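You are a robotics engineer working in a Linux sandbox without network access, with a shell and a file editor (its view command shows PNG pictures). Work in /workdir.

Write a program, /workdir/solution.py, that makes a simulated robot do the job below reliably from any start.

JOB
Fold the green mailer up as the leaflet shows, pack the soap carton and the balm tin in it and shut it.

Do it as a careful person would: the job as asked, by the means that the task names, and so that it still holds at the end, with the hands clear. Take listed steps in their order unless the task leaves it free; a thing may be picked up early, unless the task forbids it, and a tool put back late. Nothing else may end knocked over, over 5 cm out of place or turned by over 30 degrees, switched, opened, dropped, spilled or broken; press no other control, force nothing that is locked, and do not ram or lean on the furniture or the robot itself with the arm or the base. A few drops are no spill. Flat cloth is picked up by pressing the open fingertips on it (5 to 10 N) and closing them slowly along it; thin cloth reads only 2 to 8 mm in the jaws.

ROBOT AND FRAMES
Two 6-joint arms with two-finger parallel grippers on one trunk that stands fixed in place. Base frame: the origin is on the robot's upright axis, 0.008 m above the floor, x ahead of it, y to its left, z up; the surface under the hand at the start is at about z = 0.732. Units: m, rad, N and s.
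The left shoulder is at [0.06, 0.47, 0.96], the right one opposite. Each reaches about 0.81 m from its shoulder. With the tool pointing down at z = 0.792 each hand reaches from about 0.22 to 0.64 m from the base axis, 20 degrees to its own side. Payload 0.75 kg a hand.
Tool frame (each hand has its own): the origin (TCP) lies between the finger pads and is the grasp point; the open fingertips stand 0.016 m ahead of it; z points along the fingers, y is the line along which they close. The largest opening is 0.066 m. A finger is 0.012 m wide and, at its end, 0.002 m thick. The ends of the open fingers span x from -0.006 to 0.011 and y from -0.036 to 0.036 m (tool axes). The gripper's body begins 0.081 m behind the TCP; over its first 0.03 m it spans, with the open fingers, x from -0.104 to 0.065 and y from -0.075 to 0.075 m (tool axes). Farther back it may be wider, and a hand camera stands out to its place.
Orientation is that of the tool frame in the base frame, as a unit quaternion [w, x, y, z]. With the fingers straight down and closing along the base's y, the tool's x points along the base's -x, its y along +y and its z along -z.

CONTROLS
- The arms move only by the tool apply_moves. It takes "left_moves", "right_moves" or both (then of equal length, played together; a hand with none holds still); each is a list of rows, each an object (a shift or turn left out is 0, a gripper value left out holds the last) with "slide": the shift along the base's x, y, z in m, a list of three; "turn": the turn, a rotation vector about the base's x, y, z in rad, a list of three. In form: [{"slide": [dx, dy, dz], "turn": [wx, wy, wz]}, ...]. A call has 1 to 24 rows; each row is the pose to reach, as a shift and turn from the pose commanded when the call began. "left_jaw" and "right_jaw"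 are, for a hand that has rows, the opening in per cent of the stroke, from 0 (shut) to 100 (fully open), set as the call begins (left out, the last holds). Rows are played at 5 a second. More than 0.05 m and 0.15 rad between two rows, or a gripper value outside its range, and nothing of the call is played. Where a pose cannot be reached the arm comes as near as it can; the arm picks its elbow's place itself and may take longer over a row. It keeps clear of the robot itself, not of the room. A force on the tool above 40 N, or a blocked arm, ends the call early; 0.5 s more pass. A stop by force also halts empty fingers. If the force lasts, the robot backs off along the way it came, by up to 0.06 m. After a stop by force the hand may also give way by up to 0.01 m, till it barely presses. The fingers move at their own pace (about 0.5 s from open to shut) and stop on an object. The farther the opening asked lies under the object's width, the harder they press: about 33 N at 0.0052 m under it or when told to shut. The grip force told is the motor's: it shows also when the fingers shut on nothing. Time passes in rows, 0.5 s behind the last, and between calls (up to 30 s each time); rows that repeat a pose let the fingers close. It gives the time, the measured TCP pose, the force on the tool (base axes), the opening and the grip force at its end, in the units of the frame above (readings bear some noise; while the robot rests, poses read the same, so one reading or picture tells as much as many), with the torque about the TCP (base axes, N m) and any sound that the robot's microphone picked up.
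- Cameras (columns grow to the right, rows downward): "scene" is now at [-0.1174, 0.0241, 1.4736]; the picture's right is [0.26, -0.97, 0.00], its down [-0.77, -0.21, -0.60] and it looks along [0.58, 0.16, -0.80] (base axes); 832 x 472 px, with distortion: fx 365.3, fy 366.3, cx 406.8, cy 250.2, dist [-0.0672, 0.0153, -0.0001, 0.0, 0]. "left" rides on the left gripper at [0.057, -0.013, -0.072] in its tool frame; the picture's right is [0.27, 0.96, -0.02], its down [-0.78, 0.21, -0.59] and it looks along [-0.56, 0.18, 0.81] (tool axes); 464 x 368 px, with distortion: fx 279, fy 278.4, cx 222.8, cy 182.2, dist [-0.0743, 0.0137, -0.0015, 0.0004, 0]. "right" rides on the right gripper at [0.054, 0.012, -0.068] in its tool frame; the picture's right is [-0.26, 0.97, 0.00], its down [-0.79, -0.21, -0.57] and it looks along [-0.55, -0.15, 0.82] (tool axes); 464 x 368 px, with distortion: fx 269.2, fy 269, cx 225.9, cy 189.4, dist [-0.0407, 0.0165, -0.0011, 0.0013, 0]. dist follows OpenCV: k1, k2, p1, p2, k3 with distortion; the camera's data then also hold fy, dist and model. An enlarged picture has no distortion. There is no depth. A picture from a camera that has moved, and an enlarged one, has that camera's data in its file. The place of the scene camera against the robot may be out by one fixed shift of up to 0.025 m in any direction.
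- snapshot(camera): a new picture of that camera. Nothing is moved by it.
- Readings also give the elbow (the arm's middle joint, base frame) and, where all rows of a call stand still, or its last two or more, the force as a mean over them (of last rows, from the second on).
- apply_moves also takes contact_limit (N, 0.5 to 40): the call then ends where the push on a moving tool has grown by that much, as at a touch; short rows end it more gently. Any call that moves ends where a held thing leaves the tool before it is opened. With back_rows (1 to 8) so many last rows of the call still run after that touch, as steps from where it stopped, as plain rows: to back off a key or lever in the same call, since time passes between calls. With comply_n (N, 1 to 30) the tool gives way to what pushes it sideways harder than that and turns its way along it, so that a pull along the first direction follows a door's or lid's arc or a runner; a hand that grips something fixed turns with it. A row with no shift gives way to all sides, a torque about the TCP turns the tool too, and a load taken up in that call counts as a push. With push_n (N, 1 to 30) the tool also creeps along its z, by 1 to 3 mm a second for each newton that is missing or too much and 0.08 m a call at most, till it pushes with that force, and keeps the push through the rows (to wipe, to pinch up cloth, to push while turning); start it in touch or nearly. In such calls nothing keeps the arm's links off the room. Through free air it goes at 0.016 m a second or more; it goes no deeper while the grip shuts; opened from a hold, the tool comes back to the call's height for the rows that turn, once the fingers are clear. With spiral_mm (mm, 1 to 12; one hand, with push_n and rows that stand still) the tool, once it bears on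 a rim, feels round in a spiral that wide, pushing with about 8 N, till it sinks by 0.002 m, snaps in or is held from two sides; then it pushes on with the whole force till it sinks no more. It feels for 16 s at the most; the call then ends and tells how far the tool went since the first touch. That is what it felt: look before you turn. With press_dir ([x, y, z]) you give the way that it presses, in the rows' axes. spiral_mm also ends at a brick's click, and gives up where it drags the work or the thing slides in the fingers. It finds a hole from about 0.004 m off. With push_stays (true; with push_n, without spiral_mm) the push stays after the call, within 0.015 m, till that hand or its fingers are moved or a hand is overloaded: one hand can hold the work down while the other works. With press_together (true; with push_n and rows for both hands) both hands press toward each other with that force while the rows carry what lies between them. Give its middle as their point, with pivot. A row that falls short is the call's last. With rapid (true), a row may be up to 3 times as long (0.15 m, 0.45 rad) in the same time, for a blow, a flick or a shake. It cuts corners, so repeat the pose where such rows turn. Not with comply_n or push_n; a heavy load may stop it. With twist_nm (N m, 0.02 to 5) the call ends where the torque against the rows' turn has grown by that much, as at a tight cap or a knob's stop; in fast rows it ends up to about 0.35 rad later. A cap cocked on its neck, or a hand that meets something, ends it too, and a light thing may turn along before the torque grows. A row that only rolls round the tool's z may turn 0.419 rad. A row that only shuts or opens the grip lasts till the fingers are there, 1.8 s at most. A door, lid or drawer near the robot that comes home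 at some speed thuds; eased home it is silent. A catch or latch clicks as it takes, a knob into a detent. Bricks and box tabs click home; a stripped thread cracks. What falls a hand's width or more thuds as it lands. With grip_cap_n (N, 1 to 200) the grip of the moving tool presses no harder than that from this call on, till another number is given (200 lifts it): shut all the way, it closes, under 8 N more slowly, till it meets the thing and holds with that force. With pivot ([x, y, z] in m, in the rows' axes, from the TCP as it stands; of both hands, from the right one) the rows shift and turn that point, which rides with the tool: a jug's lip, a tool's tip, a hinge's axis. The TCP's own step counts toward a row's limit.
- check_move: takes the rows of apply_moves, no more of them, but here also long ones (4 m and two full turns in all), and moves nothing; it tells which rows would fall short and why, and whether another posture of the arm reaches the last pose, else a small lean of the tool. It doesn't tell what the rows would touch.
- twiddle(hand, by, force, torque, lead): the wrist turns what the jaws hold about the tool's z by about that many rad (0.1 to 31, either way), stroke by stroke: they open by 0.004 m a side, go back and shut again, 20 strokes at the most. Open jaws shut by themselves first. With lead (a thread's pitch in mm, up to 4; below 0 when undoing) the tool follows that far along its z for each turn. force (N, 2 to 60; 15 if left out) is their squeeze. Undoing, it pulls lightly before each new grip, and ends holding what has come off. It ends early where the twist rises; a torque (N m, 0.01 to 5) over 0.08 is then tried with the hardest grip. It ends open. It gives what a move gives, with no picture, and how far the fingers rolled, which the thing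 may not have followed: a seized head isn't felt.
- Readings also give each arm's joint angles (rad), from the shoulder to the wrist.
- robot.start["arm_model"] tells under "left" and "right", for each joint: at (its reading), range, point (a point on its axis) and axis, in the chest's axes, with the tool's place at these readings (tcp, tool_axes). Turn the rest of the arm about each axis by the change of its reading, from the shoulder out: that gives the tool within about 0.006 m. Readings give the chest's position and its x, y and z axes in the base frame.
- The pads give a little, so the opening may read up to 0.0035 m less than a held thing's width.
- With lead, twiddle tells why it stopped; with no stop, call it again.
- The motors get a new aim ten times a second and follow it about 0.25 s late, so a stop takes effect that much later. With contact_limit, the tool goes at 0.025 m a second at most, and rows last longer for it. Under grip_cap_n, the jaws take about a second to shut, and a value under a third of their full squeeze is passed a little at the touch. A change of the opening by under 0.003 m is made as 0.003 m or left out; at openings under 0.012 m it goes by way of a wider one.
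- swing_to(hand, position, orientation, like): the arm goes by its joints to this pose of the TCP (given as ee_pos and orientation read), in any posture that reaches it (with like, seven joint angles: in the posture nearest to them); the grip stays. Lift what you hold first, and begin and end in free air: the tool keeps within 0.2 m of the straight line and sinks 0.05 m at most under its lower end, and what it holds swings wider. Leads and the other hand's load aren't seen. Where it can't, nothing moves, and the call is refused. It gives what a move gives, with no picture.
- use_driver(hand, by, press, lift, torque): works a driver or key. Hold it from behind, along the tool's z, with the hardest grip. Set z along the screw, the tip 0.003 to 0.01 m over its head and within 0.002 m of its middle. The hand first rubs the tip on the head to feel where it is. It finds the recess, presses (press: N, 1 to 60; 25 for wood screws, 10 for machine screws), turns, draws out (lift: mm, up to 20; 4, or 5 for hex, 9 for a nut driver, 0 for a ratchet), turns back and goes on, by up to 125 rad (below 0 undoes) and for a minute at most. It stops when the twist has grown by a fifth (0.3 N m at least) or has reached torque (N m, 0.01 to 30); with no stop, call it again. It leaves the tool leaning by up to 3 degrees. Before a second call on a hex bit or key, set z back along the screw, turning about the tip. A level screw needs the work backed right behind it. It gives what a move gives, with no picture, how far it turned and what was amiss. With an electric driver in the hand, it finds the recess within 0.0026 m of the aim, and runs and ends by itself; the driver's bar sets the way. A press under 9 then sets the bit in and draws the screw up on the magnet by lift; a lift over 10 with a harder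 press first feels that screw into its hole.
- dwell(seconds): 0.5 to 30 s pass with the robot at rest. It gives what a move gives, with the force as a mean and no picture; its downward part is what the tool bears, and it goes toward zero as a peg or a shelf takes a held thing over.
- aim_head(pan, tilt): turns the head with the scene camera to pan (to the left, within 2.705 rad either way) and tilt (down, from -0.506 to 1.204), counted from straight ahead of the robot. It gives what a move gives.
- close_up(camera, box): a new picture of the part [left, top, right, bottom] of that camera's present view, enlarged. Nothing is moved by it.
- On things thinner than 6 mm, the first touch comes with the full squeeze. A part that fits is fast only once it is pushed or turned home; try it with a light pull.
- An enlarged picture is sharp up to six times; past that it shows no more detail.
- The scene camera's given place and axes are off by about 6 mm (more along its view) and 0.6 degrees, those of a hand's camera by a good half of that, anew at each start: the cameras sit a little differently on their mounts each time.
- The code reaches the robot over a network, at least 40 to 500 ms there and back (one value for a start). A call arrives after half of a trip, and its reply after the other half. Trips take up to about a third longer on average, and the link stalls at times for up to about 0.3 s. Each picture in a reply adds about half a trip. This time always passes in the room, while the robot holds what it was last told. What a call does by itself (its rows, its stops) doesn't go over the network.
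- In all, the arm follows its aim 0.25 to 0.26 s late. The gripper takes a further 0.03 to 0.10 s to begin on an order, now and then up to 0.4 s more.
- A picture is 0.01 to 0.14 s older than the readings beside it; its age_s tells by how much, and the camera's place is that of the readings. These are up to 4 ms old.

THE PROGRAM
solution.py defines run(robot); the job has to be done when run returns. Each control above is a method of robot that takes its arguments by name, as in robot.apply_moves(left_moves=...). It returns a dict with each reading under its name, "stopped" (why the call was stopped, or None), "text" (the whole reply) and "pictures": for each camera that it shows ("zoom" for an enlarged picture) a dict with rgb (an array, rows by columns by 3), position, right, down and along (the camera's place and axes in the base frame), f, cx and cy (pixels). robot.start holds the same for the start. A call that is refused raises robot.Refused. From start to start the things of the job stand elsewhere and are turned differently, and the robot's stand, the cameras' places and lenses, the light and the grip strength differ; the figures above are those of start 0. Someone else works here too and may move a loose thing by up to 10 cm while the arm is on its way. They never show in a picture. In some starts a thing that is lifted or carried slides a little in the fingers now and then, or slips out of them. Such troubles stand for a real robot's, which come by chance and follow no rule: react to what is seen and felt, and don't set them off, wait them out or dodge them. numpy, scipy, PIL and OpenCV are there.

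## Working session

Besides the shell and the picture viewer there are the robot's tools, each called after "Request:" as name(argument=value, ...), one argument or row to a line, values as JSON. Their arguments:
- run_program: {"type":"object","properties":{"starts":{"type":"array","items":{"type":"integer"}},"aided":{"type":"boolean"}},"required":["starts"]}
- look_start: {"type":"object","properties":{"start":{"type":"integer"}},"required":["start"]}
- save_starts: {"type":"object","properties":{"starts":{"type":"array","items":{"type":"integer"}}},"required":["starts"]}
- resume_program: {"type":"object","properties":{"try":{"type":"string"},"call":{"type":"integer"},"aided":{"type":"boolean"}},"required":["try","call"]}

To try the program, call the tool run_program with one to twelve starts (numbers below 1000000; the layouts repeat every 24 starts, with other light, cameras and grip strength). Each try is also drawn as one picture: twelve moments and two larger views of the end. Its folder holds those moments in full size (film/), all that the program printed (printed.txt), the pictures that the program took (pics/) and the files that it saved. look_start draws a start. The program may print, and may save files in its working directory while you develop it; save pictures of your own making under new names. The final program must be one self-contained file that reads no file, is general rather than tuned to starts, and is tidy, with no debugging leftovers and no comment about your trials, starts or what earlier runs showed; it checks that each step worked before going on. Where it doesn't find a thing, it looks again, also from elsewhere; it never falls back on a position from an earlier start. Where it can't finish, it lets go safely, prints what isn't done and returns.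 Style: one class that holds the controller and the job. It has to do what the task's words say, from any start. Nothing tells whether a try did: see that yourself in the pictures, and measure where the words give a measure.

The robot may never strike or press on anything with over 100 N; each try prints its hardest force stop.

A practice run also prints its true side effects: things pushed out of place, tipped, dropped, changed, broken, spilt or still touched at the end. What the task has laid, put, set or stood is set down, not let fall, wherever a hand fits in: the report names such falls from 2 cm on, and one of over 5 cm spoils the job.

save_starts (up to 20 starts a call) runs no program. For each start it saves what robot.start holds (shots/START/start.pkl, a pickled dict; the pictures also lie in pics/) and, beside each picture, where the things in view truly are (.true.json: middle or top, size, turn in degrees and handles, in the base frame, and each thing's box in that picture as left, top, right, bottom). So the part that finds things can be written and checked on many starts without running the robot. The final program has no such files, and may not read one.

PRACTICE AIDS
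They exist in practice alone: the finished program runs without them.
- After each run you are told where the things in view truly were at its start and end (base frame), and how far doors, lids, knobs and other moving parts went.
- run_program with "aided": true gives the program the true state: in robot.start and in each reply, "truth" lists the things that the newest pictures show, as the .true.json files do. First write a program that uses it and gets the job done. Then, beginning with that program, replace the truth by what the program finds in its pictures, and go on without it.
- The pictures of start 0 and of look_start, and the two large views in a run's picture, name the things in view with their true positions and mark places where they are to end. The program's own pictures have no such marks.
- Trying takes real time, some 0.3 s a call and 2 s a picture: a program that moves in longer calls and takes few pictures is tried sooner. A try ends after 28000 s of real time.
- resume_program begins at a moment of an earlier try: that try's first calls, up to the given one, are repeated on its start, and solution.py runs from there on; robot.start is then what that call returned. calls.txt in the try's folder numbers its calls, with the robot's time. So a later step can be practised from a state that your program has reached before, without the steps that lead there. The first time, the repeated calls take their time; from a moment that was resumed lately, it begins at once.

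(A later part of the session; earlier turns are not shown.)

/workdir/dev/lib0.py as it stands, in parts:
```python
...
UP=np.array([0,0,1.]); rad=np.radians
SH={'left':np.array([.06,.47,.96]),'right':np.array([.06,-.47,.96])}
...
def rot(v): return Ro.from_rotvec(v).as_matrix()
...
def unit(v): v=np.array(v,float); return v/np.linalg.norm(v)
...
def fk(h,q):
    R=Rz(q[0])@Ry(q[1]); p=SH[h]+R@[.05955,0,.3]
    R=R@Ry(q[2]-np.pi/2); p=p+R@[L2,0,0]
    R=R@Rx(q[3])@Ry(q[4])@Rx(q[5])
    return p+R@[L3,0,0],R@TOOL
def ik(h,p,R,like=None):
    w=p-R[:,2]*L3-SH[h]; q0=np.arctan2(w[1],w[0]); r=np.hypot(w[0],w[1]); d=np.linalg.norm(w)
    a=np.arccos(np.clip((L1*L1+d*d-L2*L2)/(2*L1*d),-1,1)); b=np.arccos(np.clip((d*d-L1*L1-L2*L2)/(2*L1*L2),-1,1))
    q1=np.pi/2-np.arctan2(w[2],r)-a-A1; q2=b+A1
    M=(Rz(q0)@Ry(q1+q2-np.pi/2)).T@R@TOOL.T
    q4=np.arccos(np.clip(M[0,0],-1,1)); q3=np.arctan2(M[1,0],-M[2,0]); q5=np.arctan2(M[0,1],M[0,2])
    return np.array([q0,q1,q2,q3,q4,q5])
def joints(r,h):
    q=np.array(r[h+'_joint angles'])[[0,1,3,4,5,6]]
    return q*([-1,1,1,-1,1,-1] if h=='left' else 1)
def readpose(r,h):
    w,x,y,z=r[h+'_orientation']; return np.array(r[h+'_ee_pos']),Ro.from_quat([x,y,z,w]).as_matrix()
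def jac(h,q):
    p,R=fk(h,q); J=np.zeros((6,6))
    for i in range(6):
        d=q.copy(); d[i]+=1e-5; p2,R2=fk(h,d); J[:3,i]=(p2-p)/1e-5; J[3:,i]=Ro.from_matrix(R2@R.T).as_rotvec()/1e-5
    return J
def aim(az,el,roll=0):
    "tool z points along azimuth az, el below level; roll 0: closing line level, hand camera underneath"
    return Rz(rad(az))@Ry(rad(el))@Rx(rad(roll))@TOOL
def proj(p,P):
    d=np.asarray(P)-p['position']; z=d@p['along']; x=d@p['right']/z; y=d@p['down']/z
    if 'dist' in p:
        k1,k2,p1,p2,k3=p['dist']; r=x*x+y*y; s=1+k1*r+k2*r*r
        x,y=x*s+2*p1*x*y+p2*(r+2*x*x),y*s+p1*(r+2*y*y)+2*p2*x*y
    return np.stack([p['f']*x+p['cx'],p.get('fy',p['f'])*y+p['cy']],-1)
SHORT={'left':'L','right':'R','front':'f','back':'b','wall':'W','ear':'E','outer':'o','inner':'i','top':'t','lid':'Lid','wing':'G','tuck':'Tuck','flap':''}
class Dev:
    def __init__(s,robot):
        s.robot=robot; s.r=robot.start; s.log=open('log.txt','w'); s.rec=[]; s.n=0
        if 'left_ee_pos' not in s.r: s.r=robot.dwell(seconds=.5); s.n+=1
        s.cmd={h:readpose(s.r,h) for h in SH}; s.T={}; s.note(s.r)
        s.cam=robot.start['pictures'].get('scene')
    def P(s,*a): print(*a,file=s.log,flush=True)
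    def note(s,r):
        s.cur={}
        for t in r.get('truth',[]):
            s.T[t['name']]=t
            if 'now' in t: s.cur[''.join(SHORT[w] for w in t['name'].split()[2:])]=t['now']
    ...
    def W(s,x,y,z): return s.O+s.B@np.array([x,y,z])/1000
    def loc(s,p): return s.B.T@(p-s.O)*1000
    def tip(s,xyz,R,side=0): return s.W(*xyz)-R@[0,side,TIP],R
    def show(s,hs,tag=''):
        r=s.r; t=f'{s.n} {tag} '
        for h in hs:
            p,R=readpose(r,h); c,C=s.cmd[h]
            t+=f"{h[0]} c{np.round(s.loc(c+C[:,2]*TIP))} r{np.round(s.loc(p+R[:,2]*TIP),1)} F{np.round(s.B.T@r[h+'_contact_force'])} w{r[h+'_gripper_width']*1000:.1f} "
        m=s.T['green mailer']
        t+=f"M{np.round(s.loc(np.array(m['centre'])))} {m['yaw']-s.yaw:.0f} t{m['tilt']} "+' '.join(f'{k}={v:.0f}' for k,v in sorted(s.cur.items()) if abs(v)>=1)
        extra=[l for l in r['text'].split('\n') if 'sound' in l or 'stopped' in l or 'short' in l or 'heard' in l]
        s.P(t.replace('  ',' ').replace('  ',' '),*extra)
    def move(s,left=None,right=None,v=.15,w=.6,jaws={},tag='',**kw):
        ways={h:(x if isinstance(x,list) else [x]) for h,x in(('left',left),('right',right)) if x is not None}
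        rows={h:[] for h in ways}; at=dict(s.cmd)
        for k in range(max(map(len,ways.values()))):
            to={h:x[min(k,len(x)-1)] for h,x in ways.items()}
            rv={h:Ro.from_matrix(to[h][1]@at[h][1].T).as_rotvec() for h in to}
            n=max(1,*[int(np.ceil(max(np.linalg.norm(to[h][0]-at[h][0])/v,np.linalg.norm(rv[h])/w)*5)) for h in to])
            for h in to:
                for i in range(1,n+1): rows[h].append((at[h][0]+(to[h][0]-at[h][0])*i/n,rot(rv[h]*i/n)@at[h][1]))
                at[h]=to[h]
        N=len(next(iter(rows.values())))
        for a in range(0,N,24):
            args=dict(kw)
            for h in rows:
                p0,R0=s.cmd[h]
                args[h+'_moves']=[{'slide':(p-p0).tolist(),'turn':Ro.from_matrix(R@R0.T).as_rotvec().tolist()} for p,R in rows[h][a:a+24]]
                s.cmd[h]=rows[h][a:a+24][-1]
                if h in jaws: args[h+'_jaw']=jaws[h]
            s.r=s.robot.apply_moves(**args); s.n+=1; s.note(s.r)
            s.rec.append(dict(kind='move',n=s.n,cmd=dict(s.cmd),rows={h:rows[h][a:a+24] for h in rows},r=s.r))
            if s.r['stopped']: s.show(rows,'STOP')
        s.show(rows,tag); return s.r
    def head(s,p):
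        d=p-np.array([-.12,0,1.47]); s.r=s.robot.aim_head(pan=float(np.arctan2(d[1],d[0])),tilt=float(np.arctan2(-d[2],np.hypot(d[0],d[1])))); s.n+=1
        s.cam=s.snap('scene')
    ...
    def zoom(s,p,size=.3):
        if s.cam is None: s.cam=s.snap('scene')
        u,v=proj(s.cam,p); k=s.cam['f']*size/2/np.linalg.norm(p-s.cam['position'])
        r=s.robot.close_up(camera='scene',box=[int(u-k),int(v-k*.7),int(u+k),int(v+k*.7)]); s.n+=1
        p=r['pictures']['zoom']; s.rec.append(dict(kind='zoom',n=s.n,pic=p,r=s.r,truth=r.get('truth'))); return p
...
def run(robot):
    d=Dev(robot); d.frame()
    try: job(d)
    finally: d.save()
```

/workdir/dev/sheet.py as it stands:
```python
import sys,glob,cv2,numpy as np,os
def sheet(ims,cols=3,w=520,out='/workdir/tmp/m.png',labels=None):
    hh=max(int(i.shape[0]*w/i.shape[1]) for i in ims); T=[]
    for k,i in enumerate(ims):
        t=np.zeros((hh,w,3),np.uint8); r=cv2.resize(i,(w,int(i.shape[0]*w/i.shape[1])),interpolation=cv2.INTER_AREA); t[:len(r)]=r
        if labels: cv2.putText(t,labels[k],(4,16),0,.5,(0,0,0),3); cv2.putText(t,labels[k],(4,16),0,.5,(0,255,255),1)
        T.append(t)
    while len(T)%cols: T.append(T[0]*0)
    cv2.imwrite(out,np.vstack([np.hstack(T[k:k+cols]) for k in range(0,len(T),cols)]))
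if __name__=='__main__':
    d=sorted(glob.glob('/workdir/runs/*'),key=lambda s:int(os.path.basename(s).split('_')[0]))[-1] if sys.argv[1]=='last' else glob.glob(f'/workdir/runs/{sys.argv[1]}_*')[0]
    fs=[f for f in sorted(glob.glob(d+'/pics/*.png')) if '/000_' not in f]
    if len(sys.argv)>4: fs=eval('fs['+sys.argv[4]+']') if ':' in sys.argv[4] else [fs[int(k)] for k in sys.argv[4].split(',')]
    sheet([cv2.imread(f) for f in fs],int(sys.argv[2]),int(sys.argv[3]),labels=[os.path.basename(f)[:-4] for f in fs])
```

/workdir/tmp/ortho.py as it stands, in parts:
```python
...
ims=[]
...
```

```bash
cd /workdir; python3 - <<'E'
s=open('dev/lib0.py').read()
a=s.index("    def move(s,"); b=s.index("    def head(s,")
s=s[:a]+'''    def order(s,h,p,R,F):
        q=ik(h,p,R); s.sg[h]=np.clip(s.sg[h]+(q-s.q[h])/.002,-1,1); s.q[h]=q; J=jac(h,q)
        p,R=fk(h,q+DEAD*s.sg[h]+SAG*J[2]+J[:3].T@F/KP); return p+s.bias[h],R
    def move(s,left=None,right=None,v=.15,w=.6,jaws={},tag='',free=False,hold=0,**kw):
        ways={h:[(*t,np.zeros(3))[:3] for t in (x if isinstance(x,list) else [x])] for h,x in(('left',left),('right',right)) if x is not None}
        rows={h:[] for h in ways}; at=s.want
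        for k in range(max(map(len,ways.values()))+hold):
            to={h:x[min(k,len(x)-1)] for h,x in ways.items()}
            rv={h:Ro.from_matrix(to[h][1]@at[h][1].T).as_rotvec() for h in to}
            n=max(1,*[int(np.ceil(max(np.linalg.norm(to[h][0]-at[h][0])/v,np.linalg.norm(rv[h])/w,np.linalg.norm(to[h][2]-at[h][2])/30)*5)) for h in to])
            for h in to:
                for i in range(1,n+1): rows[h].append(s.order(h,at[h][0]+(to[h][0]-at[h][0])*i/n,rot(rv[h]*i/n)@at[h][1],at[h][2]+(to[h][2]-at[h][2])*i/n))
                at[h]=to[h]
        N=len(next(iter(rows.values())))
        for a in range(0,N,24):
            args=dict(kw)
            for h in rows:
                p0,R0=s.cmd[h]
                args[h+'_moves']=[{'slide':(p-p0).tolist(),'turn':Ro.from_matrix(R@R0.T).as_rotvec().tolist()} for p,R in rows[h][a:a+24]]
                s.cmd[h]=rows[h][a:a+24][-1]
                if h in jaws: args[h+'_jaw']=jaws[h]
            s.r=s.robot.apply_moves(**args); s.n+=1; s.note(s.r)
            s.rec.append(dict(kind='move',n=s.n,cmd=dict(s.cmd),want=dict(s.want),bias=dict(s.bias),sg=dict(s.sg),rows={h:rows[h][a:a+24] for h in rows},r=s.r))
            if s.r['stopped']: s.show(rows,'STOP')
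        if free:
            for h in rows: s.bias[h]=s.bias[h]+(at[h][0]-readpose(s.r,h)[0])*.6
        s.show(rows,tag); return s.r
    def wait(s,t):
        s.r=s.robot.dwell(seconds=t); s.n+=1; s.note(s.r); s.show([],'wait')
'''+s[b:]
s=s.replace("s.T={}; s.note(s.r)","""s.T={}; s.note(s.r)
        s.want={h:(*s.cmd[h],np.zeros(3)) for h in SH}; s.q={h:joints(s.r,h) for h in SH}; s.sg={h:np.zeros(6) for h in SH}; s.bias={h:np.zeros(3) for h in SH}
        s.cmd={h:s.order(h,*s.want[h]) for h in SH}
        if s.r['clock']==0: s.cmd={h:(s.cmd[h][0],aim(0,90)) for h in SH}""")
s=s.replace("c,C=s.cmd[h]","c,C=s.want[h][:2]")
s=s.replace("class Dev:","DEAD=np.array([2,11,7.5,2.5,3.6,3.5])/1e3;SAG=np.array([0,30,36,38,20,0])/1e3;KP=np.array([200,265,227,78,78,10.])\nclass Dev:")
s=s.replace("def tip(s,xyz,R,side=0): return s.W(*xyz)-R@[0,side,TIP],R","def tip(s,xyz,R,side=0,F=(0,0,0)): return s.W(*xyz)-R@[0,side,TIP],R,s.B@F")
open('dev/lib0.py','w').write(s)
E
cat > dev/e3.py <<'E'
def job(d):
    d.head(d.W(0,0,0))
    RL=aim(d.yaw+90,50,90); RR=aim(60,55,0)
    d.move(left=d.tip((-30,-140,120),RL),right=d.tip((60,15,120),RR),jaws={'left':0,'right':60},free=True)
    d.move(left=d.tip((-30,-140,25),RL),right=d.tip((60,15,25),RR),free=True)
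    d.move(left=d.tip((-30,-140,-3),RL,F=(0,0,-4)),right=d.tip((60,15,0),RR,F=(0,0,-12)),v=.03)
    d.zoom(d.W(0,0,50),.5)
    for y in(-130,-125,-120,-115): d.move(left=d.tip((-30,y,0),RL,F=(0,0,-2)),v=.03)
    arc=lambda a,r:d.tip((-30,-56.5-r*np.cos(rad(a)),r*np.sin(rad(a))),RL)
    for a in(10,20,30,40,50): d.move(left=arc(a,58),v=.03)
    d.move(left=arc(45,85),v=.05)
    d.move(left=[arc(20,85),arc(5,75),arc(8,55)],v=.08)
    for a,back in((60,10),(90,30),(110,50),(125,60),(135,70)):
        d.move(left=[arc(b,52) for b in np.linspace(back,a,5)],v=.08,hold=1,tag=f'to{a}')
        if a==125: d.zoom(d.W(0,0,50),.4)
        d.move(left=[arc(b,52) for b in np.linspace(a,back,3)],v=.08,hold=1)
        if a==90: d.wait(5)
    d.wait(5);d.wait(20)
    d.move(left=d.tip((-30,-180,120),RL))
    d.zoom(d.W(0,0,50),.4)
E
cat dev/lib0.py dev/e3.py > solution.py
```

```text
(no output)
```

Request:
run_program(
  starts=[1],
  aided=true,
)

```text
start 1: the program ran to its end; ended at 73 s after 33 calls; force stops 0; side effects: none; picture: runs/007_start1/film.png
truly, at the start (base frame, m): green mailer middle [0.377, 0.041, 0.738], turned -134.0 degrees; soap carton middle [0.357, -0.359, 0.754], turned -40.0 degrees; green mailer inside top [0.38, 0.038, 0.74], turned -134.0 degrees; balm tin middle [0.383, -0.293, 0.753], turned 168.0 degrees; order board middle [0.377, -0.323, 0.741], turned -40.0 degrees; green mailer front wall middle [0.314, 0.102, 0.738], turned to 0.0 degrees (shut 90.0, open 0.0); green mailer right outer wall middle [0.29, -0.049, 0.738], turned to -0.0 degrees (shut 90.0, open 0.0); green mailer right front ear middle [0.235, 0.019, 0.738], turned to -0.0 degrees (shut 90.0, open 0.0); green mailer back wall middle [0.441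, -0.021, 0.738], turned to -0.0 degrees (shut 90.0, open 0.0); green mailer left front ear middle [0.395, 0.184, 0.738], turned to -0.0 degrees (shut 90.0, open 0.0); green mailer left outer wall middle [0.464, 0.131, 0.738], turned to -0.0 degrees (shut 90.0, open 0.0); green mailer right wall top middle [0.266, -0.074, 0.738], turned to 0.0 degrees (shut 90.0, open 0.0); green mailer right back ear middle [0.36, -0.102, 0.738], turned to 0.0 degrees (shut 90.0, open 0.0); green mailer left back ear middle [0.52, 0.063, 0.738], turned to 0.0 degrees (shut 90.0, open 0.0); green mailer left wall top middle [0.489, 0.156, 0.738], turned to 0.0 degrees (shut 90.0, open 0.0); green mailer right inner wall middle [0.242, -0.099, 0.738], turned to 0.0 degrees (shut 90.0, open 0.0)
truly, at the end (base frame, m): green mailer middle [0.377, 0.041, 0.738], turned -134.0 degrees; soap carton middle [0.357, -0.359, 0.754], turned -40.0 degrees; green mailer inside top [0.38, 0.038, 0.74], turned -134.0 degrees; balm tin middle [0.383, -0.293, 0.753], turned 168.0 degrees; green mailer right outer wall middle [0.29, -0.049, 0.738], turned to -0.0 degrees (shut 90.0, open 0.0); green mailer right back ear middle [0.36, -0.102, 0.738], turned to 0.0 degrees (shut 90.0, open 0.0); green mailer right wall top middle [0.266, -0.074, 0.738], turned to 0.0 degrees (shut 90.0, open 0.0); green mailer back wall middle [0.441, -0.021, 0.738], turned to -0.0 degrees (shut 90.0, open 0.0); green mailer right front ear middle [0.235, 0.019, 0.738], turned to -0.0 degrees (shut 90.0, open 0.0); green mailer right inner wall middle [0.242, -0.099, 0.738], turned to 0.0 degrees (shut 90.0, open 0.0); green mailer front wall middle [0.314, 0.102, 0.738], turned to 0.0 degrees (shut 90.0, open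 0.0); green mailer right lid wing middle [0.43, -0.156, 0.738], turned to 0.0 degrees (shut 90.0, open 0.0); green mailer lid middle [0.503, -0.081, 0.738], turned to -0.0 degrees (shut 90.0, open 0.0); green mailer left back ear middle [0.52, 0.063, 0.738], turned to 0.0 degrees (shut 90.0, open 0.0); green mailer left outer wall middle [0.464, 0.131, 0.738], turned to -0.0 degrees (shut 90.0, open 0.0); green mailer left front ear middle [0.395, 0.184, 0.738], turned to -0.0 degrees (shut 90.0, open 0.0)
truly, parts that move: green mailer front wall turns from 90 (shut) to 0 (open) degrees: 0 at the start, 0 to 0 on the way, 0 at the end; green mailer right outer wall turns from 90 (shut) to 0 (open) degrees: -0 at the start, -0 to -0 on the way, -0 at the end; green mailer right front ear turns from 90 (shut) to 0 (open) degrees: -0 at the start, -0 to -0 on the way, -0 at the end; green mailer back wall turns from 90 (shut) to 0 (open) degrees: -0 at the start, -0 to -0 on the way, -0 at the end; green mailer left front ear turns from 90 (shut) to 0 (open) degrees: -0 at the start, -0 to -0 on the way, -0 at the end; green mailer left outer wall turns from 90 (shut) to 0 (open) degrees: -0 at the start, -0 to -0 on the way, -0 at the end; green mailer right wall top turns from 90 (shut) to 0 (open) degrees: 0 at the start, 0 to 0 on the way, 0 at the end; green mailer right back ear turns from 90 (shut) to 0 (open) degrees: 0 at the start, 0 to 0 on the way, 0 at the end
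```

```bash
cd /workdir; cat $(ls -d runs/* | tail -1)/log.txt; python3 dev/sheet.py last 3 520 1:
```

```text
3 l c[ -30. -140. 120.] r[ -29.3 -137.9 118.1] F[ 3. 9. -3.] w0.0 r c[ 60. 15. 120.] r[ 59.4 13.9 121.9] F[12. 2. 3.] w39.9 M[0. 0. 1.] 0 t0 
4 l c[ -30. -140. 25.] r[ -31.6 -139.9 24.5] F[-2. -6. 6.] w0.0 r c[60. 15. 25.] r[59.7 15.1 24.8] F[5. 1. 4.] w39.9 M[0. 0. 1.] 0 t0 
5 l c[ -30. -140. -3.] r[ -31.3 -139.7 24.3] F[-1. -5. 6.] w0.0 r c[60. 15. 0.] r[62.3 15.8 15.3] F[9. 0. 7.] w39.9 M[0. 0. 1.] 0 t0  left hand out of reach, approached as far as the arm can: row 1 (row 1: the arm would meet the robot's body; short by 0.006 m and 0.0 rad)
7 l c[ -30. -130. 0.] r[ -29.4 -127.7 29.5] F[ 2. -2. -9.] w0.0 M[0. 0. 1.] 0 t0 
8 l c[ -30. -125. 0.] r[ -29.3 -124.4 28.5] F[-0. -6. 5.] w0.0 M[0. 0. 1.] 0 t0 
9 l c[ -30. -120. 0.] r[ -28.4 -118.9 29.4] F[-2. -7. 3.] w0.0 M[0. 0. 1.] 0 t0 
10 l c[ -30. -115. 0.] r[ -28.5 -113.4 29.6] F[-2. -8. 4.] w0.0 M[0. 0. 1.] 0 t0 
11 l c[ -30. -114. 10.] r[ -30.4 -112. 40.8] F[ 0. -1. -9.] w0.0 M[0. 0. 1.] 0 t0 
12 l c[ -30. -111. 20.] r[ -28.6 -106.2 51.9] F[ 2. -1. -7.] w0.0 M[0. 0. 1.] 0 t0 
13 l c[ -30. -107. 29.] r[ -28.1 -102.4 60.9] F[ 1. -1. -8.] w0.0 M[0. 0. 1.] 0 t0 
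14 l c[ -30. -101. 37.] r[-28.9 -97.1 69.3] F[ 0. -1. -9.] w0.0 M[0. 0. 1.] 0 t0 
15 l c[-30. -94. 44.] r[-28.7 -89.6 76.9] F[ 2. 1. -7.] w0.0 M[0. 0. 1.] 0 t0 
16 l c[ -30. -117. 60.] r[ -29.3 -112.3 92.9] F[ 2. 9. -7.] w0.0 M[0. 0. 1.] 0 t0 
17 l c[ -30. -111. 8.] r[ -28.9 -107.7 39.8] F[-2. -9. 3.] w0.0 M[0. 0. 1.] 0 t0 
18 to60 l c[-30. -83. 45.] r[-28.5 -77.8 77.7] F[ 3. 1. -5.] w0.0 M[0. 0. 1.] 0 t0 
19 l c[ -30. -108. 9.] r[ -28.7 -105.2 40.2] F[1. 2. 5.] w0.0 M[0. 0. 1.] 0 t0 
20 to90 l c[-30. -56. 52.] r[-28.9 -52.9 83.8] F[-1. -8. 3.] w0.0 M[0. 0. 1.] 0 t0 
21 l c[ -30. -102. 26.] r[-28.9 -99.6 57.4] F[0. 2. 5.] w0.0 M[0. 0. 1.] 0 t0 
22 wait M[0. 0. 1.] 0 t0 
23 to110 l c[-30. -39. 49.] r[-29.5 -34.4 81.5] F[-1. -8. 5.] w0.0 M[0. 0. 1.] 0 t0 
24 l c[-30. -90. 40.] r[-28.2 -86. 72.8] F[ 2. 10. -5.] w0.0 M[0. 0. 1.] 0 t0 
25 to125 l c[-30. -27. 43.] r[-29.3 -22.4 74.8] F[-1. -8. 4.] w0.0 M[0. 0. 1.] 0 t0 
27 l c[-30. -83. 45.] r[-28.3 -78.4 77.6] F[ 2. 10. -6.] w0.0 M[0. 0. 1.] 0 t0 
28 to135 l c[-30. -20. 37.] r[-28.7 -16.6 69.1] F[-0. -8. 6.] w0.0 M[0. 0. 1.] 0 t0 
29 l c[-30. -74. 49.] r[-28.6 -71.2 81.7] F[ 3. 12. -6.] w0.0 M[0. 0. 1.] 0 t0 
30 wait M[0. 0. 1.] 0 t0 
31 wait M[0. 0. 1.] 0 t0 
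32 l c[ -30. -180. 120.] r[ -27.6 -175.4 154.3] F[-0. 9. -3.] w0.0 M[0. 0. 1.] 0 t0 
```

View /workdir/tmp/m.png

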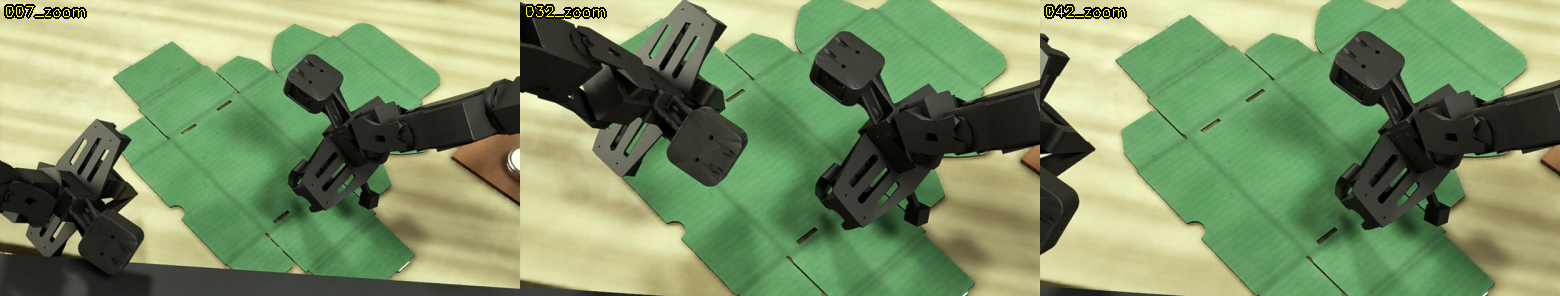

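```bash
cd /workdir; python3 - <<'E'
s=open('dev/lib0.py').read()
s=s.replace("if s.r['stopped']: s.show(rows,'STOP')","""if s.r['stopped'] or 'out of reach' in s.r['text']:
                for h in rows:
                    s.want[h]=(*readpose(s.r,h),np.zeros(3)); s.q[h]=joints(s.r,h); s.cmd[h]=s.order(h,*s.want[h])
                free=False; break""")
open('dev/lib0.py','w').write(s)
s=open('dev/e3.py').read()
s=s.replace("aim(d.yaw+90,50,90)","aim(d.yaw+90,55,-90)")
s+='''
    d.move(left=(np.array([.35,.4,.95]),aim(-30,80)),right=d.tip((60,15,150),RR))
    p=np.array([.3,-.12,1.0]); v=unit(p-d.cam['position']); z=unit(np.cross(UP,v)); y=np.cross(z,v)
    for R,j in((np.c_[v,y,z],100),(np.c_[v,y,z],0),(np.c_[y,-v,z],0)):
        d.move(right=(p+z*.07,R),jaws={'right':j}); d.zoom(p,.36)
    for R in(aim(0,90),aim(90,90),aim(0,45),aim(90,45)):
      d.move(right=(np.array([.4,-.15,.95]),R))
      for z in(.70,.72,.74,.76,.78,.8,.82,.84):
        lo,hi=.05,.4
        for k in range(7):
            x=(lo+hi)/2; t=d.robot.check_move(right_moves=[{'slide':[0,0,z-.95]},{'slide':[x-.4,0,z-.95]}])['text']
            if 'body' in t: lo=x
            else: hi=x
        d.P(z,round(x,3),end=' ') if 0 else d.log.write(f'{z}:{x:.3f} ')
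      d.P(t)
'''
open('dev/e3.py','w').write(s)
E
cat dev/lib0.py dev/e3.py > solution.py
```

```text
(no output)
```

Request:
run_program(
  starts=[1],
  aided=true,
)

```text
start 1: the program ran to its end; ended at 112 s after 268 calls; force stops 0; side effects: none; picture: runs/008_start1/film.png
truly, at the start (base frame, m): green mailer middle [0.377, 0.041, 0.738], turned -134.0 degrees; soap carton middle [0.357, -0.359, 0.754], turned -40.0 degrees; green mailer inside top [0.38, 0.038, 0.74], turned -134.0 degrees; balm tin middle [0.383, -0.293, 0.753], turned 168.0 degrees; order board middle [0.377, -0.323, 0.741], turned -40.0 degrees; green mailer front wall middle [0.314, 0.102, 0.738], turned to 0.0 degrees (shut 90.0, open 0.0); green mailer right outer wall middle [0.29, -0.049, 0.738], turned to -0.0 degrees (shut 90.0, open 0.0); green mailer right front ear middle [0.235, 0.019, 0.738], turned to -0.0 degrees (shut 90.0, open 0.0); green mailer back wall middle [0.441, -0.021, 0.738], turned to -0.0 degrees (shut 90.0, open 0.0); green mailer left front ear middle [0.395, 0.184, 0.738], turned to -0.0 degrees (shut 90.0, open 0.0); green mailer left outer wall middle [0.464, 0.131, 0.738], turned to -0.0 degrees (shut 90.0, open 0.0); green mailer right wall top middle [0.266, -0.074, 0.738], turned to 0.0 degrees (shut 90.0, open 0.0); green mailer right back ear middle [0.36, -0.102, 0.738], turned to 0.0 degrees (shut 90.0, open 0.0); green mailer left back ear middle [0.52, 0.063, 0.738], turned to 0.0 degrees (shut 90.0, open 0.0); green mailer left wall top middle [0.489, 0.156, 0.738], turned to 0.0 degrees (shut 90.0, open 0.0); green mailer right inner wall middle [0.242, -0.099, 0.738], turned to 0.0 degrees (shut 90.0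, open 0.0)
truly, at the end (base frame, m): green mailer middle [0.377, 0.041, 0.738], turned -134.0 degrees; soap carton middle [0.357, -0.359, 0.754], turned -40.0 degrees; green mailer inside top [0.38, 0.038, 0.74], turned -134.0 degrees; balm tin middle [0.383, -0.293, 0.753], turned 168.0 degrees; green mailer right lid wing middle [0.43, -0.156, 0.738], turned to 0.0 degrees (shut 90.0, open 0.0); green mailer right back ear middle [0.36, -0.102, 0.738], turned to 0.0 degrees (shut 90.0, open 0.0); green mailer lid middle [0.503, -0.081, 0.738], turned to -0.0 degrees (shut 90.0, open 0.0); green mailer back wall middle [0.441, -0.021, 0.738], turned to -0.0 degrees (shut 90.0, open 0.0); green mailer right outer wall middle [0.29, -0.049, 0.738], turned to -0.0 degrees (shut 90.0, open 0.0); green mailer tuck flap middle [0.562, -0.138, 0.738], turned to -0.0 degrees (shut 90.0, open 0.0); green mailer right wall top middle [0.266, -0.074, 0.738], turned to 0.0 degrees (shut 90.0, open 0.0); order board middle [0.377, -0.323, 0.741], turned -40.0 degrees; green mailer right inner wall middle [0.242, -0.099, 0.738], turned to 0.0 degrees (shut 90.0, open 0.0); green mailer left front ear middle [0.395, 0.184, 0.738], turned to -0.0 degrees (shut 90.0, open 0.0); green mailer left lid wing middle [0.576, -0.005, 0.738], turned to 0.0 degrees (shut 90.0, open 0.0); green mailer right front ear middle [0.235, 0.019, 0.738], turned to -0.0 degrees (shut 90.0, open 0.0)
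truly, parts that move: green mailer front wall turns from 90 (shut) to 0 (open) degrees: 0 at the start, 0 to 0 on the way, 0 at the end; green mailer right outer wall turns from 90 (shut) to 0 (open) degrees: -0 at the start, -0 to -0 on the way, -0 at the end; green mailer right front ear turns from 90 (shut) to 0 (open) degrees: -0 at the start, -0 to -0 on the way, -0 at the end; green mailer back wall turns from 90 (shut) to 0 (open) degrees: -0 at the start, -0 to -0 on the way, -0 at the end; green mailer left front ear turns from 90 (shut) to 0 (open) degrees: -0 at the start, -0 to -0 on the way, -0 at the end; green mailer left outer wall turns from 90 (shut) to 0 (open) degrees: -0 at the start, -0 to -0 on the way, -0 at the end; green mailer right wall top turns from 90 (shut) to 0 (open) degrees: 0 at the start, 0 to 0 on the way, 0 at the end; green mailer right back ear turns from 90 (shut) to 0 (open) degrees: 0 at the start, 0 to 0 on the way, 0 at the end
```

```bash
cd /workdir; cat $(ls -d runs/* | tail -1)/log.txt; python3 dev/sheet.py last 3 520 1:
```

```text
3 l c[ -30. -140. 120.] r[ -29.6 -137.6 118.9] F[ 2. 10. -3.] w0.0 r c[ 60. 15. 120.] r[ 59.7 14.4 121. ] F[12. 2. 2.] w39.9 M[0. 0. 1.] 0 t0 
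4 l c[ -29. -139. 95.] r[ -29.3 -139.4 94.9] F[1. 0. 2.] w0.0 r c[59. 14. 73.] r[59.4 14.3 73.4] F[-3. -1. 4.] w39.9 M[0. 0. 1.] 0 t0  left hand out of reach, approached as far as the arm can: row 2 (row 2: joint 6 at its end (1 is at the shoulder); short by 0.026 m and 0.017 rad)
5 l c[ -28. -143. 85.] r[ -28.2 -142.9 85. ] F[1. 1. 2.] w0.0 r c[62. 15. 60.] r[61.7 14.5 60.1] F[-3. -2. 5.] w39.9 M[0. 0. 1.] 0 t0  left hand out of reach, approached as far as the arm can: row 2 (row 2: joint 6 at its end (1 is at the shoulder); short by 0.008 m and 0.017 rad)
7 l c[ -28. -147. 78.] r[ -28. -146.6 77.8] F[ 0. -5. 2.] w0.0 M[0. 0. 1.] 0 t0  left hand out of reach, approached as far as the arm can: row 2 (row 2: joint 6 at its end (1 is at the shoulder); short by 0.008 m and 0.017 rad)
8 l c[ -27. -148. 73.] r[ -27.4 -147.7 73. ] F[-0. -8. 5.] w0.0 M[0. 0. 1.] 0 t0  left hand out of reach, approached as far as the arm can: row 2 (row 2: joint 6 at its end (1 is at the shoulder); short by 0.008 m and 0.017 rad)
9 l c[ -27. -144. 69.] r[ -27. -144.1 69. ] F[-1. -8. 4.] w0.0 M[0. 0. 1.] 0 t0  left hand out of reach, approached as far as the arm can: row 2 (row 2: joint 6 at its end (1 is at the shoulder); short by 0.008 m and 0.017 rad)
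10 l c[ -27. -142. 65.] r[ -27.2 -141.6 65.4] F[-1. -8. 4.] w0.0 M[0. 0. 1.] 0 t0  left hand out of reach, approached as far as the arm can: row 2 (row 2: joint 6 at its end (1 is at the shoulder); short by 0.007 m and 0.017 rad)
11 l c[ -27. -138. 62.] r[ -26.6 -138.1 62.4] F[-1. -7. 5.] w0.0 M[0. 0. 1.] 0 t0  left hand out of reach, approached as far as the arm can: row 2 (row 2: joint 6 at its end (1 is at the shoulder); short by 0.007 m and 0.017 rad)
12 l c[ -28. -132. 60.] r[ -27.8 -132.3 60.1] F[-1. -8. 2.] w0.0 M[0. 0. 1.] 0 t0  left hand out of reach, approached as far as the arm can: row 2 (row 2: joint 6 at its end (1 is at the shoulder); short by 0.007 m and 0.017 rad)
13 l c[ -27. -128. 57.] r[ -27.2 -128.1 57.5] F[-2. -8. 3.] w0.0 M[0. 0. 1.] 0 t0  left hand out of reach, approached as far as the arm can: row 2 (row 2: joint 6 at its end (1 is at the shoulder); short by 0.007 m and 0.017 rad)
14 l c[ -29. -122. 56.] r[ -29. -122.4 56.5] F[-1. -8. 5.] w0.0 M[0. 0. 1.] 0 t0  left hand out of reach, approached as far as the arm can: row 2 (row 2: joint 6 at its end (1 is at the shoulder); short by 0.006 m and 0.035 rad)
15 l c[ -30. -116. 56.] r[ -29.6 -115.9 55.7] F[-2. -5. 4.] w0.0 M[0. 0. 1.] 0 t0  left hand out of reach, approached as far as the arm can: row 2 (row 2: joint 6 at its end (1 is at the shoulder); short by 0.005 m and 0.017 rad)
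16 l c[ -30. -117. 55.] r[ -29.7 -117.2 55.1] F[-1. -3. 0.] w0.0 M[0. 0. 1.] 0 t0  left hand out of reach, approached as far as the arm can: row 1 (row 1: joint 6 at its end (1 is at the shoulder); short by 0.008 m and 0.07 rad)
17 l c[ -30. -117. 55.] r[ -29.7 -116.8 55.3] F[-1. -2. 1.] w0.0 M[0. 0. 1.] 0 t0  left hand out of reach, approached as far as the arm can: row 1 (row 1: joint 6 at its end (1 is at the shoulder); short by 0.018 m and 0.017 rad)
18 to60 l c[ -30. -117. 55.] r[ -30.2 -116.8 54.5] F[-1. -7. 3.] w0.0 M[0. 0. 1.] 0 t0  left hand out of reach, approached as far as the arm can: row 1 (row 1: joint 6 at its end (1 is at the shoulder); short by 0.018 m and 0.017 rad)
19 l c[ -30. -108. 46.] r[ -30.3 -107.7 45.7] F[-1. -7. 6.] w0.0 M[0. 0. 1.] 0 t0  left hand out of reach, approached as far as the arm can: row 2 (row 2: joint 6 at its end (1 is at the shoulder); short by 0.011 m and 0.035 rad)
20 to90 l c[ -31. -107. 45.] r[ -30.7 -106.7 45.2] F[-1. -7. 6.] w0.0 M[0. 0. 1.] 0 t0  left hand out of reach, approached as far as the arm can: row 1 (row 1: joint 6 at its end (1 is at the shoulder); short by 0.012 m and 0.035 rad)
21 l c[-30. -61. 51.] r[-29.6 -61. 51. ] F[-0. 1. -2.] w0.0 M[0. 0. 1.] 0 t0  left hand out of reach, approached as far as the arm can: row 5 (row 5: joint 6 at its end (1 is at the shoulder); short by 0.009 m and 0.017 rad)
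22 wait M[0. 0. 1.] 0 t0 
23 to110 l c[-31. -67. 49.] r[-30.8 -66.6 48.6] F[ 1. 9. -8.] w0.0 M[0. 0. 1.] 0 t0  left hand out of reach, approached as far as the arm can: row 1 (row 1: joint 6 at its end (1 is at the shoulder); short by 0.009 m and 0.017 rad)
24 l c[-29. -67. 60.] r[-28.8 -67.3 60. ] F[ 1. 9. -6.] w0.0 M[0. 0. 1.] 0 t0  left hand out of reach, approached as far as the arm can: row 5 (row 5: joint 6 at its end (1 is at the shoulder); short by 0.015 m and 0.017 rad)
25 to125 l c[-29. -70. 58.] r[-29.1 -69.8 58. ] F[ 1. 5. -1.] w0.0 M[0. 0. 1.] 0 t0  left hand out of reach, approached as far as the arm can: row 1 (row 1: joint 6 at its end (1 is at the shoulder); short by 0.012 m and 0.0 rad)
27 l c[-29. -65. 51.] r[-29.1 -65.4 50.7] F[ 3. 11. -7.] w0.0 M[0. 0. 1.] 0 t0  left hand out of reach, approached as far as the arm can: row 6 (row 6: joint 6 at its end (1 is at the shoulder); short by 0.009 m and 0.017 rad)
28 to135 l c[-29. -67. 51.] r[-29.1 -67.1 51.3] F[ 3. 10. -7.] w0.0 M[0. 0. 1.] 0 t0  left hand out of reach, approached as far as the arm can: row 1 (row 1: joint 6 at its end (1 is at the shoulder); short by 0.009 m and 0.017 rad)
29 l c[-28. -63. 56.] r[-28.1 -62.8 55.7] F[ 3. 12. -7.] w0.0 M[0. 0. 1.] 0 t0  left hand out of reach, approached as far as the arm can: row 8 (row 8: joint 6 at its end (1 is at the shoulder); short by 0.015 m and 0.017 rad)
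30 wait M[0. 0. 1.] 0 t0 
31 wait M[0. 0. 1.] 0 t0 
32 l c[ -30. -180. 120.] r[ -27.6 -178.2 121.8] F[-0. 9. -4.] w0.0 M[0. 0. 1.] 0 t0 
34 l c[-240. -266. 197.] r[-238.7 -266.7 197.5] F[ 5. -7. -3.] w0.0 r c[ 60. 15. 150.] r[ 67.5 16.3 143.3] F[ 1. 0. -8.] w39.9 M[0. 0. 1.] 0 t0 
35 r c[ 93. 17. 263.] r[ 98.5 19.9 259.1] F[-3. -1. 5.] w66.0 M[0. 0. 1.] 0 t0 
37 r c[ 93. 17. 263.] r[ 99.1 19.6 258.8] F[-2. -1. 6.] w0.0 M[0. 0. 1.] 0 t0 
39 r c[ 93. 17. 263.] r[101.7 19.1 254.2] F[ 6. -1. 4.] w0.0 M[0. 0. 1.] 0 t0 
41 r c[110. 86. 222.] r[110.2 85.6 222.3] F[11. -1. -2.] w0.0 M[0. 0. 1.] 0 t0  right hand out of reach, approached as far as the arm can: row 8 (row 8: joint 6 at its end (1 is at the shoulder); short by 0.009 m and 0.14 rad)
0.7:0.299 0.72:0.299 0.74:0.299 0.76:0.299 0.78:0.255 0.8:0.244 0.82:0.217 0.84:0.053 every row is in reach
42 r c[121. 143. 194.] r[121.4 143.3 194.3] F[16. -1. -2.] w0.0 M[0. 0. 1.] 0 t0  right hand out of reach, approached as far as the arm can: row 13 (row 13: joint 4 at its end (1 is at the shoulder); short by 0.005 m and 0.14 rad)
0.7:0.250 0.72:0.250 0.74:0.250 0.76:0.211 0.78:0.206 0.8:0.200 0.82:0.189 0.84:0.179 right hand would fall short: row 2 (row 2: the arm would meet the robot's body; short by 0.006 m and 0.0 rad; no clear posture reaches the last pose from here)
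43 r c[116. 147. 197.] r[116.4 146.9 196.6] F[-16. 1. 1.] w0.0 M[0. 0. 1.] 0 t0  right hand out of reach, approached as far as the arm can: row 4 (row 4: joint 4 at its end (1 is at the shoulder); short by 0.002 m and 0.122 rad)
0.7:0.261 0.72:0.266 0.74:0.261 0.76:0.053 0.78:0.053 0.8:0.053 0.82:0.053 0.84:0.053 right hand would fall short: row 2 (row 2: joint 4 at its end (1 is at the shoulder); short by 0.213 m and 0.035 rad; no clear posture reaches the last pose from here; it does with the tool turned by [-0.244, 0.105, -0.017] rad about the base axes)
44 r c[113. 141. 202.] r[116.3 144.1 208.1] F[-2. -0. 4.] w0.0 M[0. 0. 1.] 0 t0 
0.7:0.255 0.72:0.255 0.74:0.255 0.76:0.255 0.78:0.255 0.8:0.206 0.82:0.195 0.84:0.179 right hand would fall short: row 2 (row 2: the arm would meet the robot's body; short by 0.004 m and 0.0 rad; no clear posture reaches the last pose from here; it does with the tool turned by [0.0, -0.367, -0.384] rad about the base axes)
```

View /workdir/tmp/m.png

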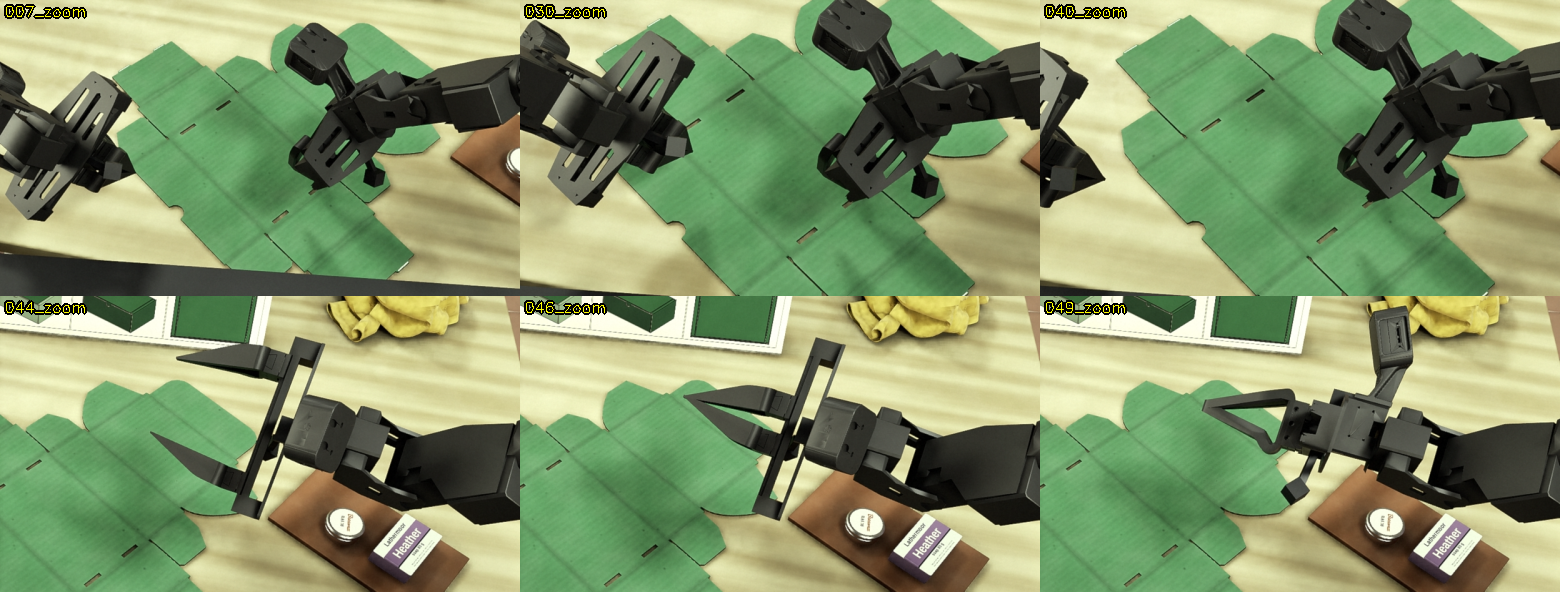

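```bash
cd /workdir; cat > tmp/g.py <<'E'
import sys; sys.path.insert(0,'dev')
from lib0 import *
rec=[r for r in pickle.load(open('runs/008_start1/rec.pkl','rb')) if r['kind']=='zoom'][-3:]
k=3;ims=[]
for r,ax in zip(rec,(1,1,0)):
    p,R=readpose(r['r'],'right')
    us=np.arange(-150,40,1/k); vs=np.arange(-120,100,1/k)
    P=p+(us[None,:,None]*R[:,2]+vs[:,None,None]*R[:,ax])/1000+[.015,.012,0]
    uv=proj(r['pic'],P).astype(np.float32); im=cv2.remap(r['pic']['rgb'],uv[...,0],uv[...,1],cv2.INTER_CUBIC)
    im=((im[...,::-1]/255.)**.55*255).astype(np.uint8)
    for u in range(-140,40,20): cv2.line(im,((u+150)*k,0),((u+150)*k,999),(255,200,0));cv2.putText(im,str(u),((u+150)*k,12),0,.4,(0,0,255))
    for v in range(-100,100,20): cv2.line(im,(0,(v+120)*k),(999,(v+120)*k),(255,200,0));cv2.putText(im,str(v),(0,(v+120)*k),0,.4,(0,0,255))
    ims.append(im)
cv2.imwrite('tmp/m.png',np.hstack(ims))
E
python3 tmp/g.py
```

```text
(no output)
```

View /workdir/tmp/m.png

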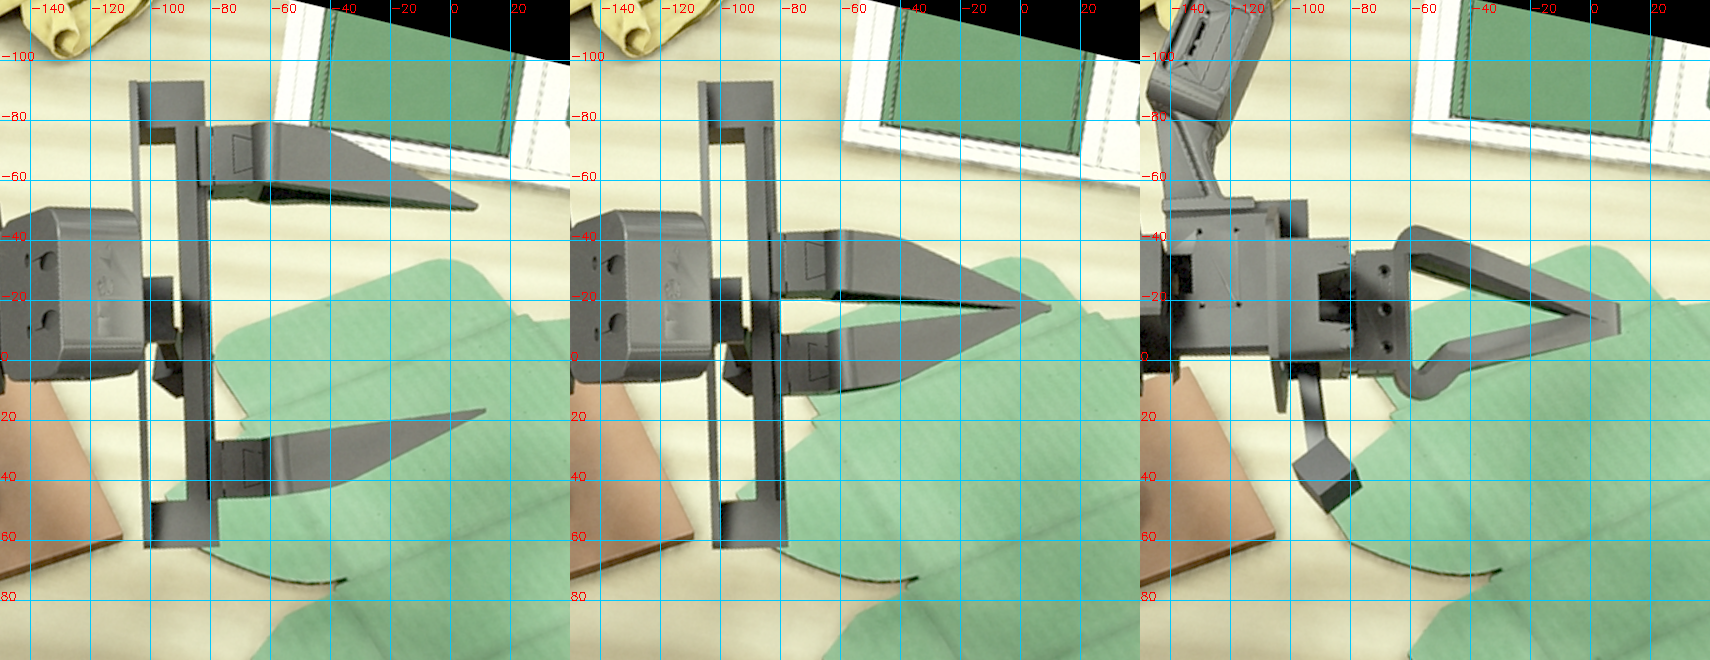

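```bash
cd /workdir; cat > dev/dry.py <<'E'
"kinematic dry run: python3 dev/dry.py START"
import sys,json,glob; sys.path.insert(0,'/workdir/dev'); sys.path.insert(0,'/workdir')
from lib0 import *
import itertools
BOX=np.array([c for b in(((-25,20),(-75,75),(90,115)),((-108,-62),(-23,23),(115,160)),((45,65),(-22,22),(88,108)),((-35,25),(-35,35),(113,240))) for c in itertools.product(*b)])/1000*[1,1,-1]+[0,0,TIP]
class Dry:
    def __init__(s,i):
        s.start=pickle.load(open(f'/workdir/shots/{i}/start.pkl','rb')); s.start['truth']=json.load(open(f'/workdir/shots/{i}/pics/000_scene.true.json'))['things']
        s.r=dict(s.start); s.c={h:readpose(s.r,h) for h in SH}; s.n=0
        for h in SH: s.c[h][0][2]+=.007
    def apply_moves(s,**k):
        s.n+=1
        for h in SH:
            p0,R0=s.c[h]; w={}
            for row in k.get(h+'_moves',[]):
                p,R=s.c[h]=p0+row['slide'],rot(row['turn'])@R0; q=ik(h,p,R); P=BOX@R.T+p
                if q[1]>1.21 or q[2]<.25: w['reach']=q[1]
                if q[4]<.2 or q[4]>2.15: w['wrist']=q[4]
                if abs(q[5])>3: w['roll']=q[5]
                if np.any((P[:,0]<.18)&(P[:,2]<.845)): w['deck']=1
            if w: print(s.n,h,w)
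            p,R=s.c[h]; s.r[h+'_ee_pos']=list(p-[0,0,.007]); s.r[h+'_orientation']=np.roll(Ro.from_matrix(R).as_quat(),1)
        return dict(s.r)
    def __getattr__(s,n):
        def f(**k): s.n+=1; return dict(s.r,pictures=dict(s.start['pictures'],zoom=s.start['pictures']['scene']))
        return f
os.chdir('/workdir/tmp'); import solution; solution.run(Dry(int(sys.argv[1])))
E
python3 - <<'E'
s=open('dev/e3.py').read()
s=s[:s.index("    d.move(left=(np.array([.35,.4,.95])")].replace("aim(d.yaw+90,55,-90)","aim(d.yaw+90,78,90)")
open('dev/e3.py','w').write(s)
E
cat dev/lib0.py dev/e3.py > solution.py; python3 dev/dry.py 1
```

```text
4 right {'wrist': np.float64(0.08735167520638748)}
5 right {'wrist': np.float64(0.046961680615218764)}
```

```bash
cd /workdir; sed -i 's/aim(60,55,0)/aim(60,78,90)/; s/(60,15,/(110,15,/g; s/(-30,/(-50,/g; s/'"'right':60"'/'"'right':0"'/; s/0,0,-12/0,0,-18/' dev/e3.py; cat dev/lib0.py dev/e3.py > solution.py; python3 dev/dry.py 1
```

```text
(no output)
```

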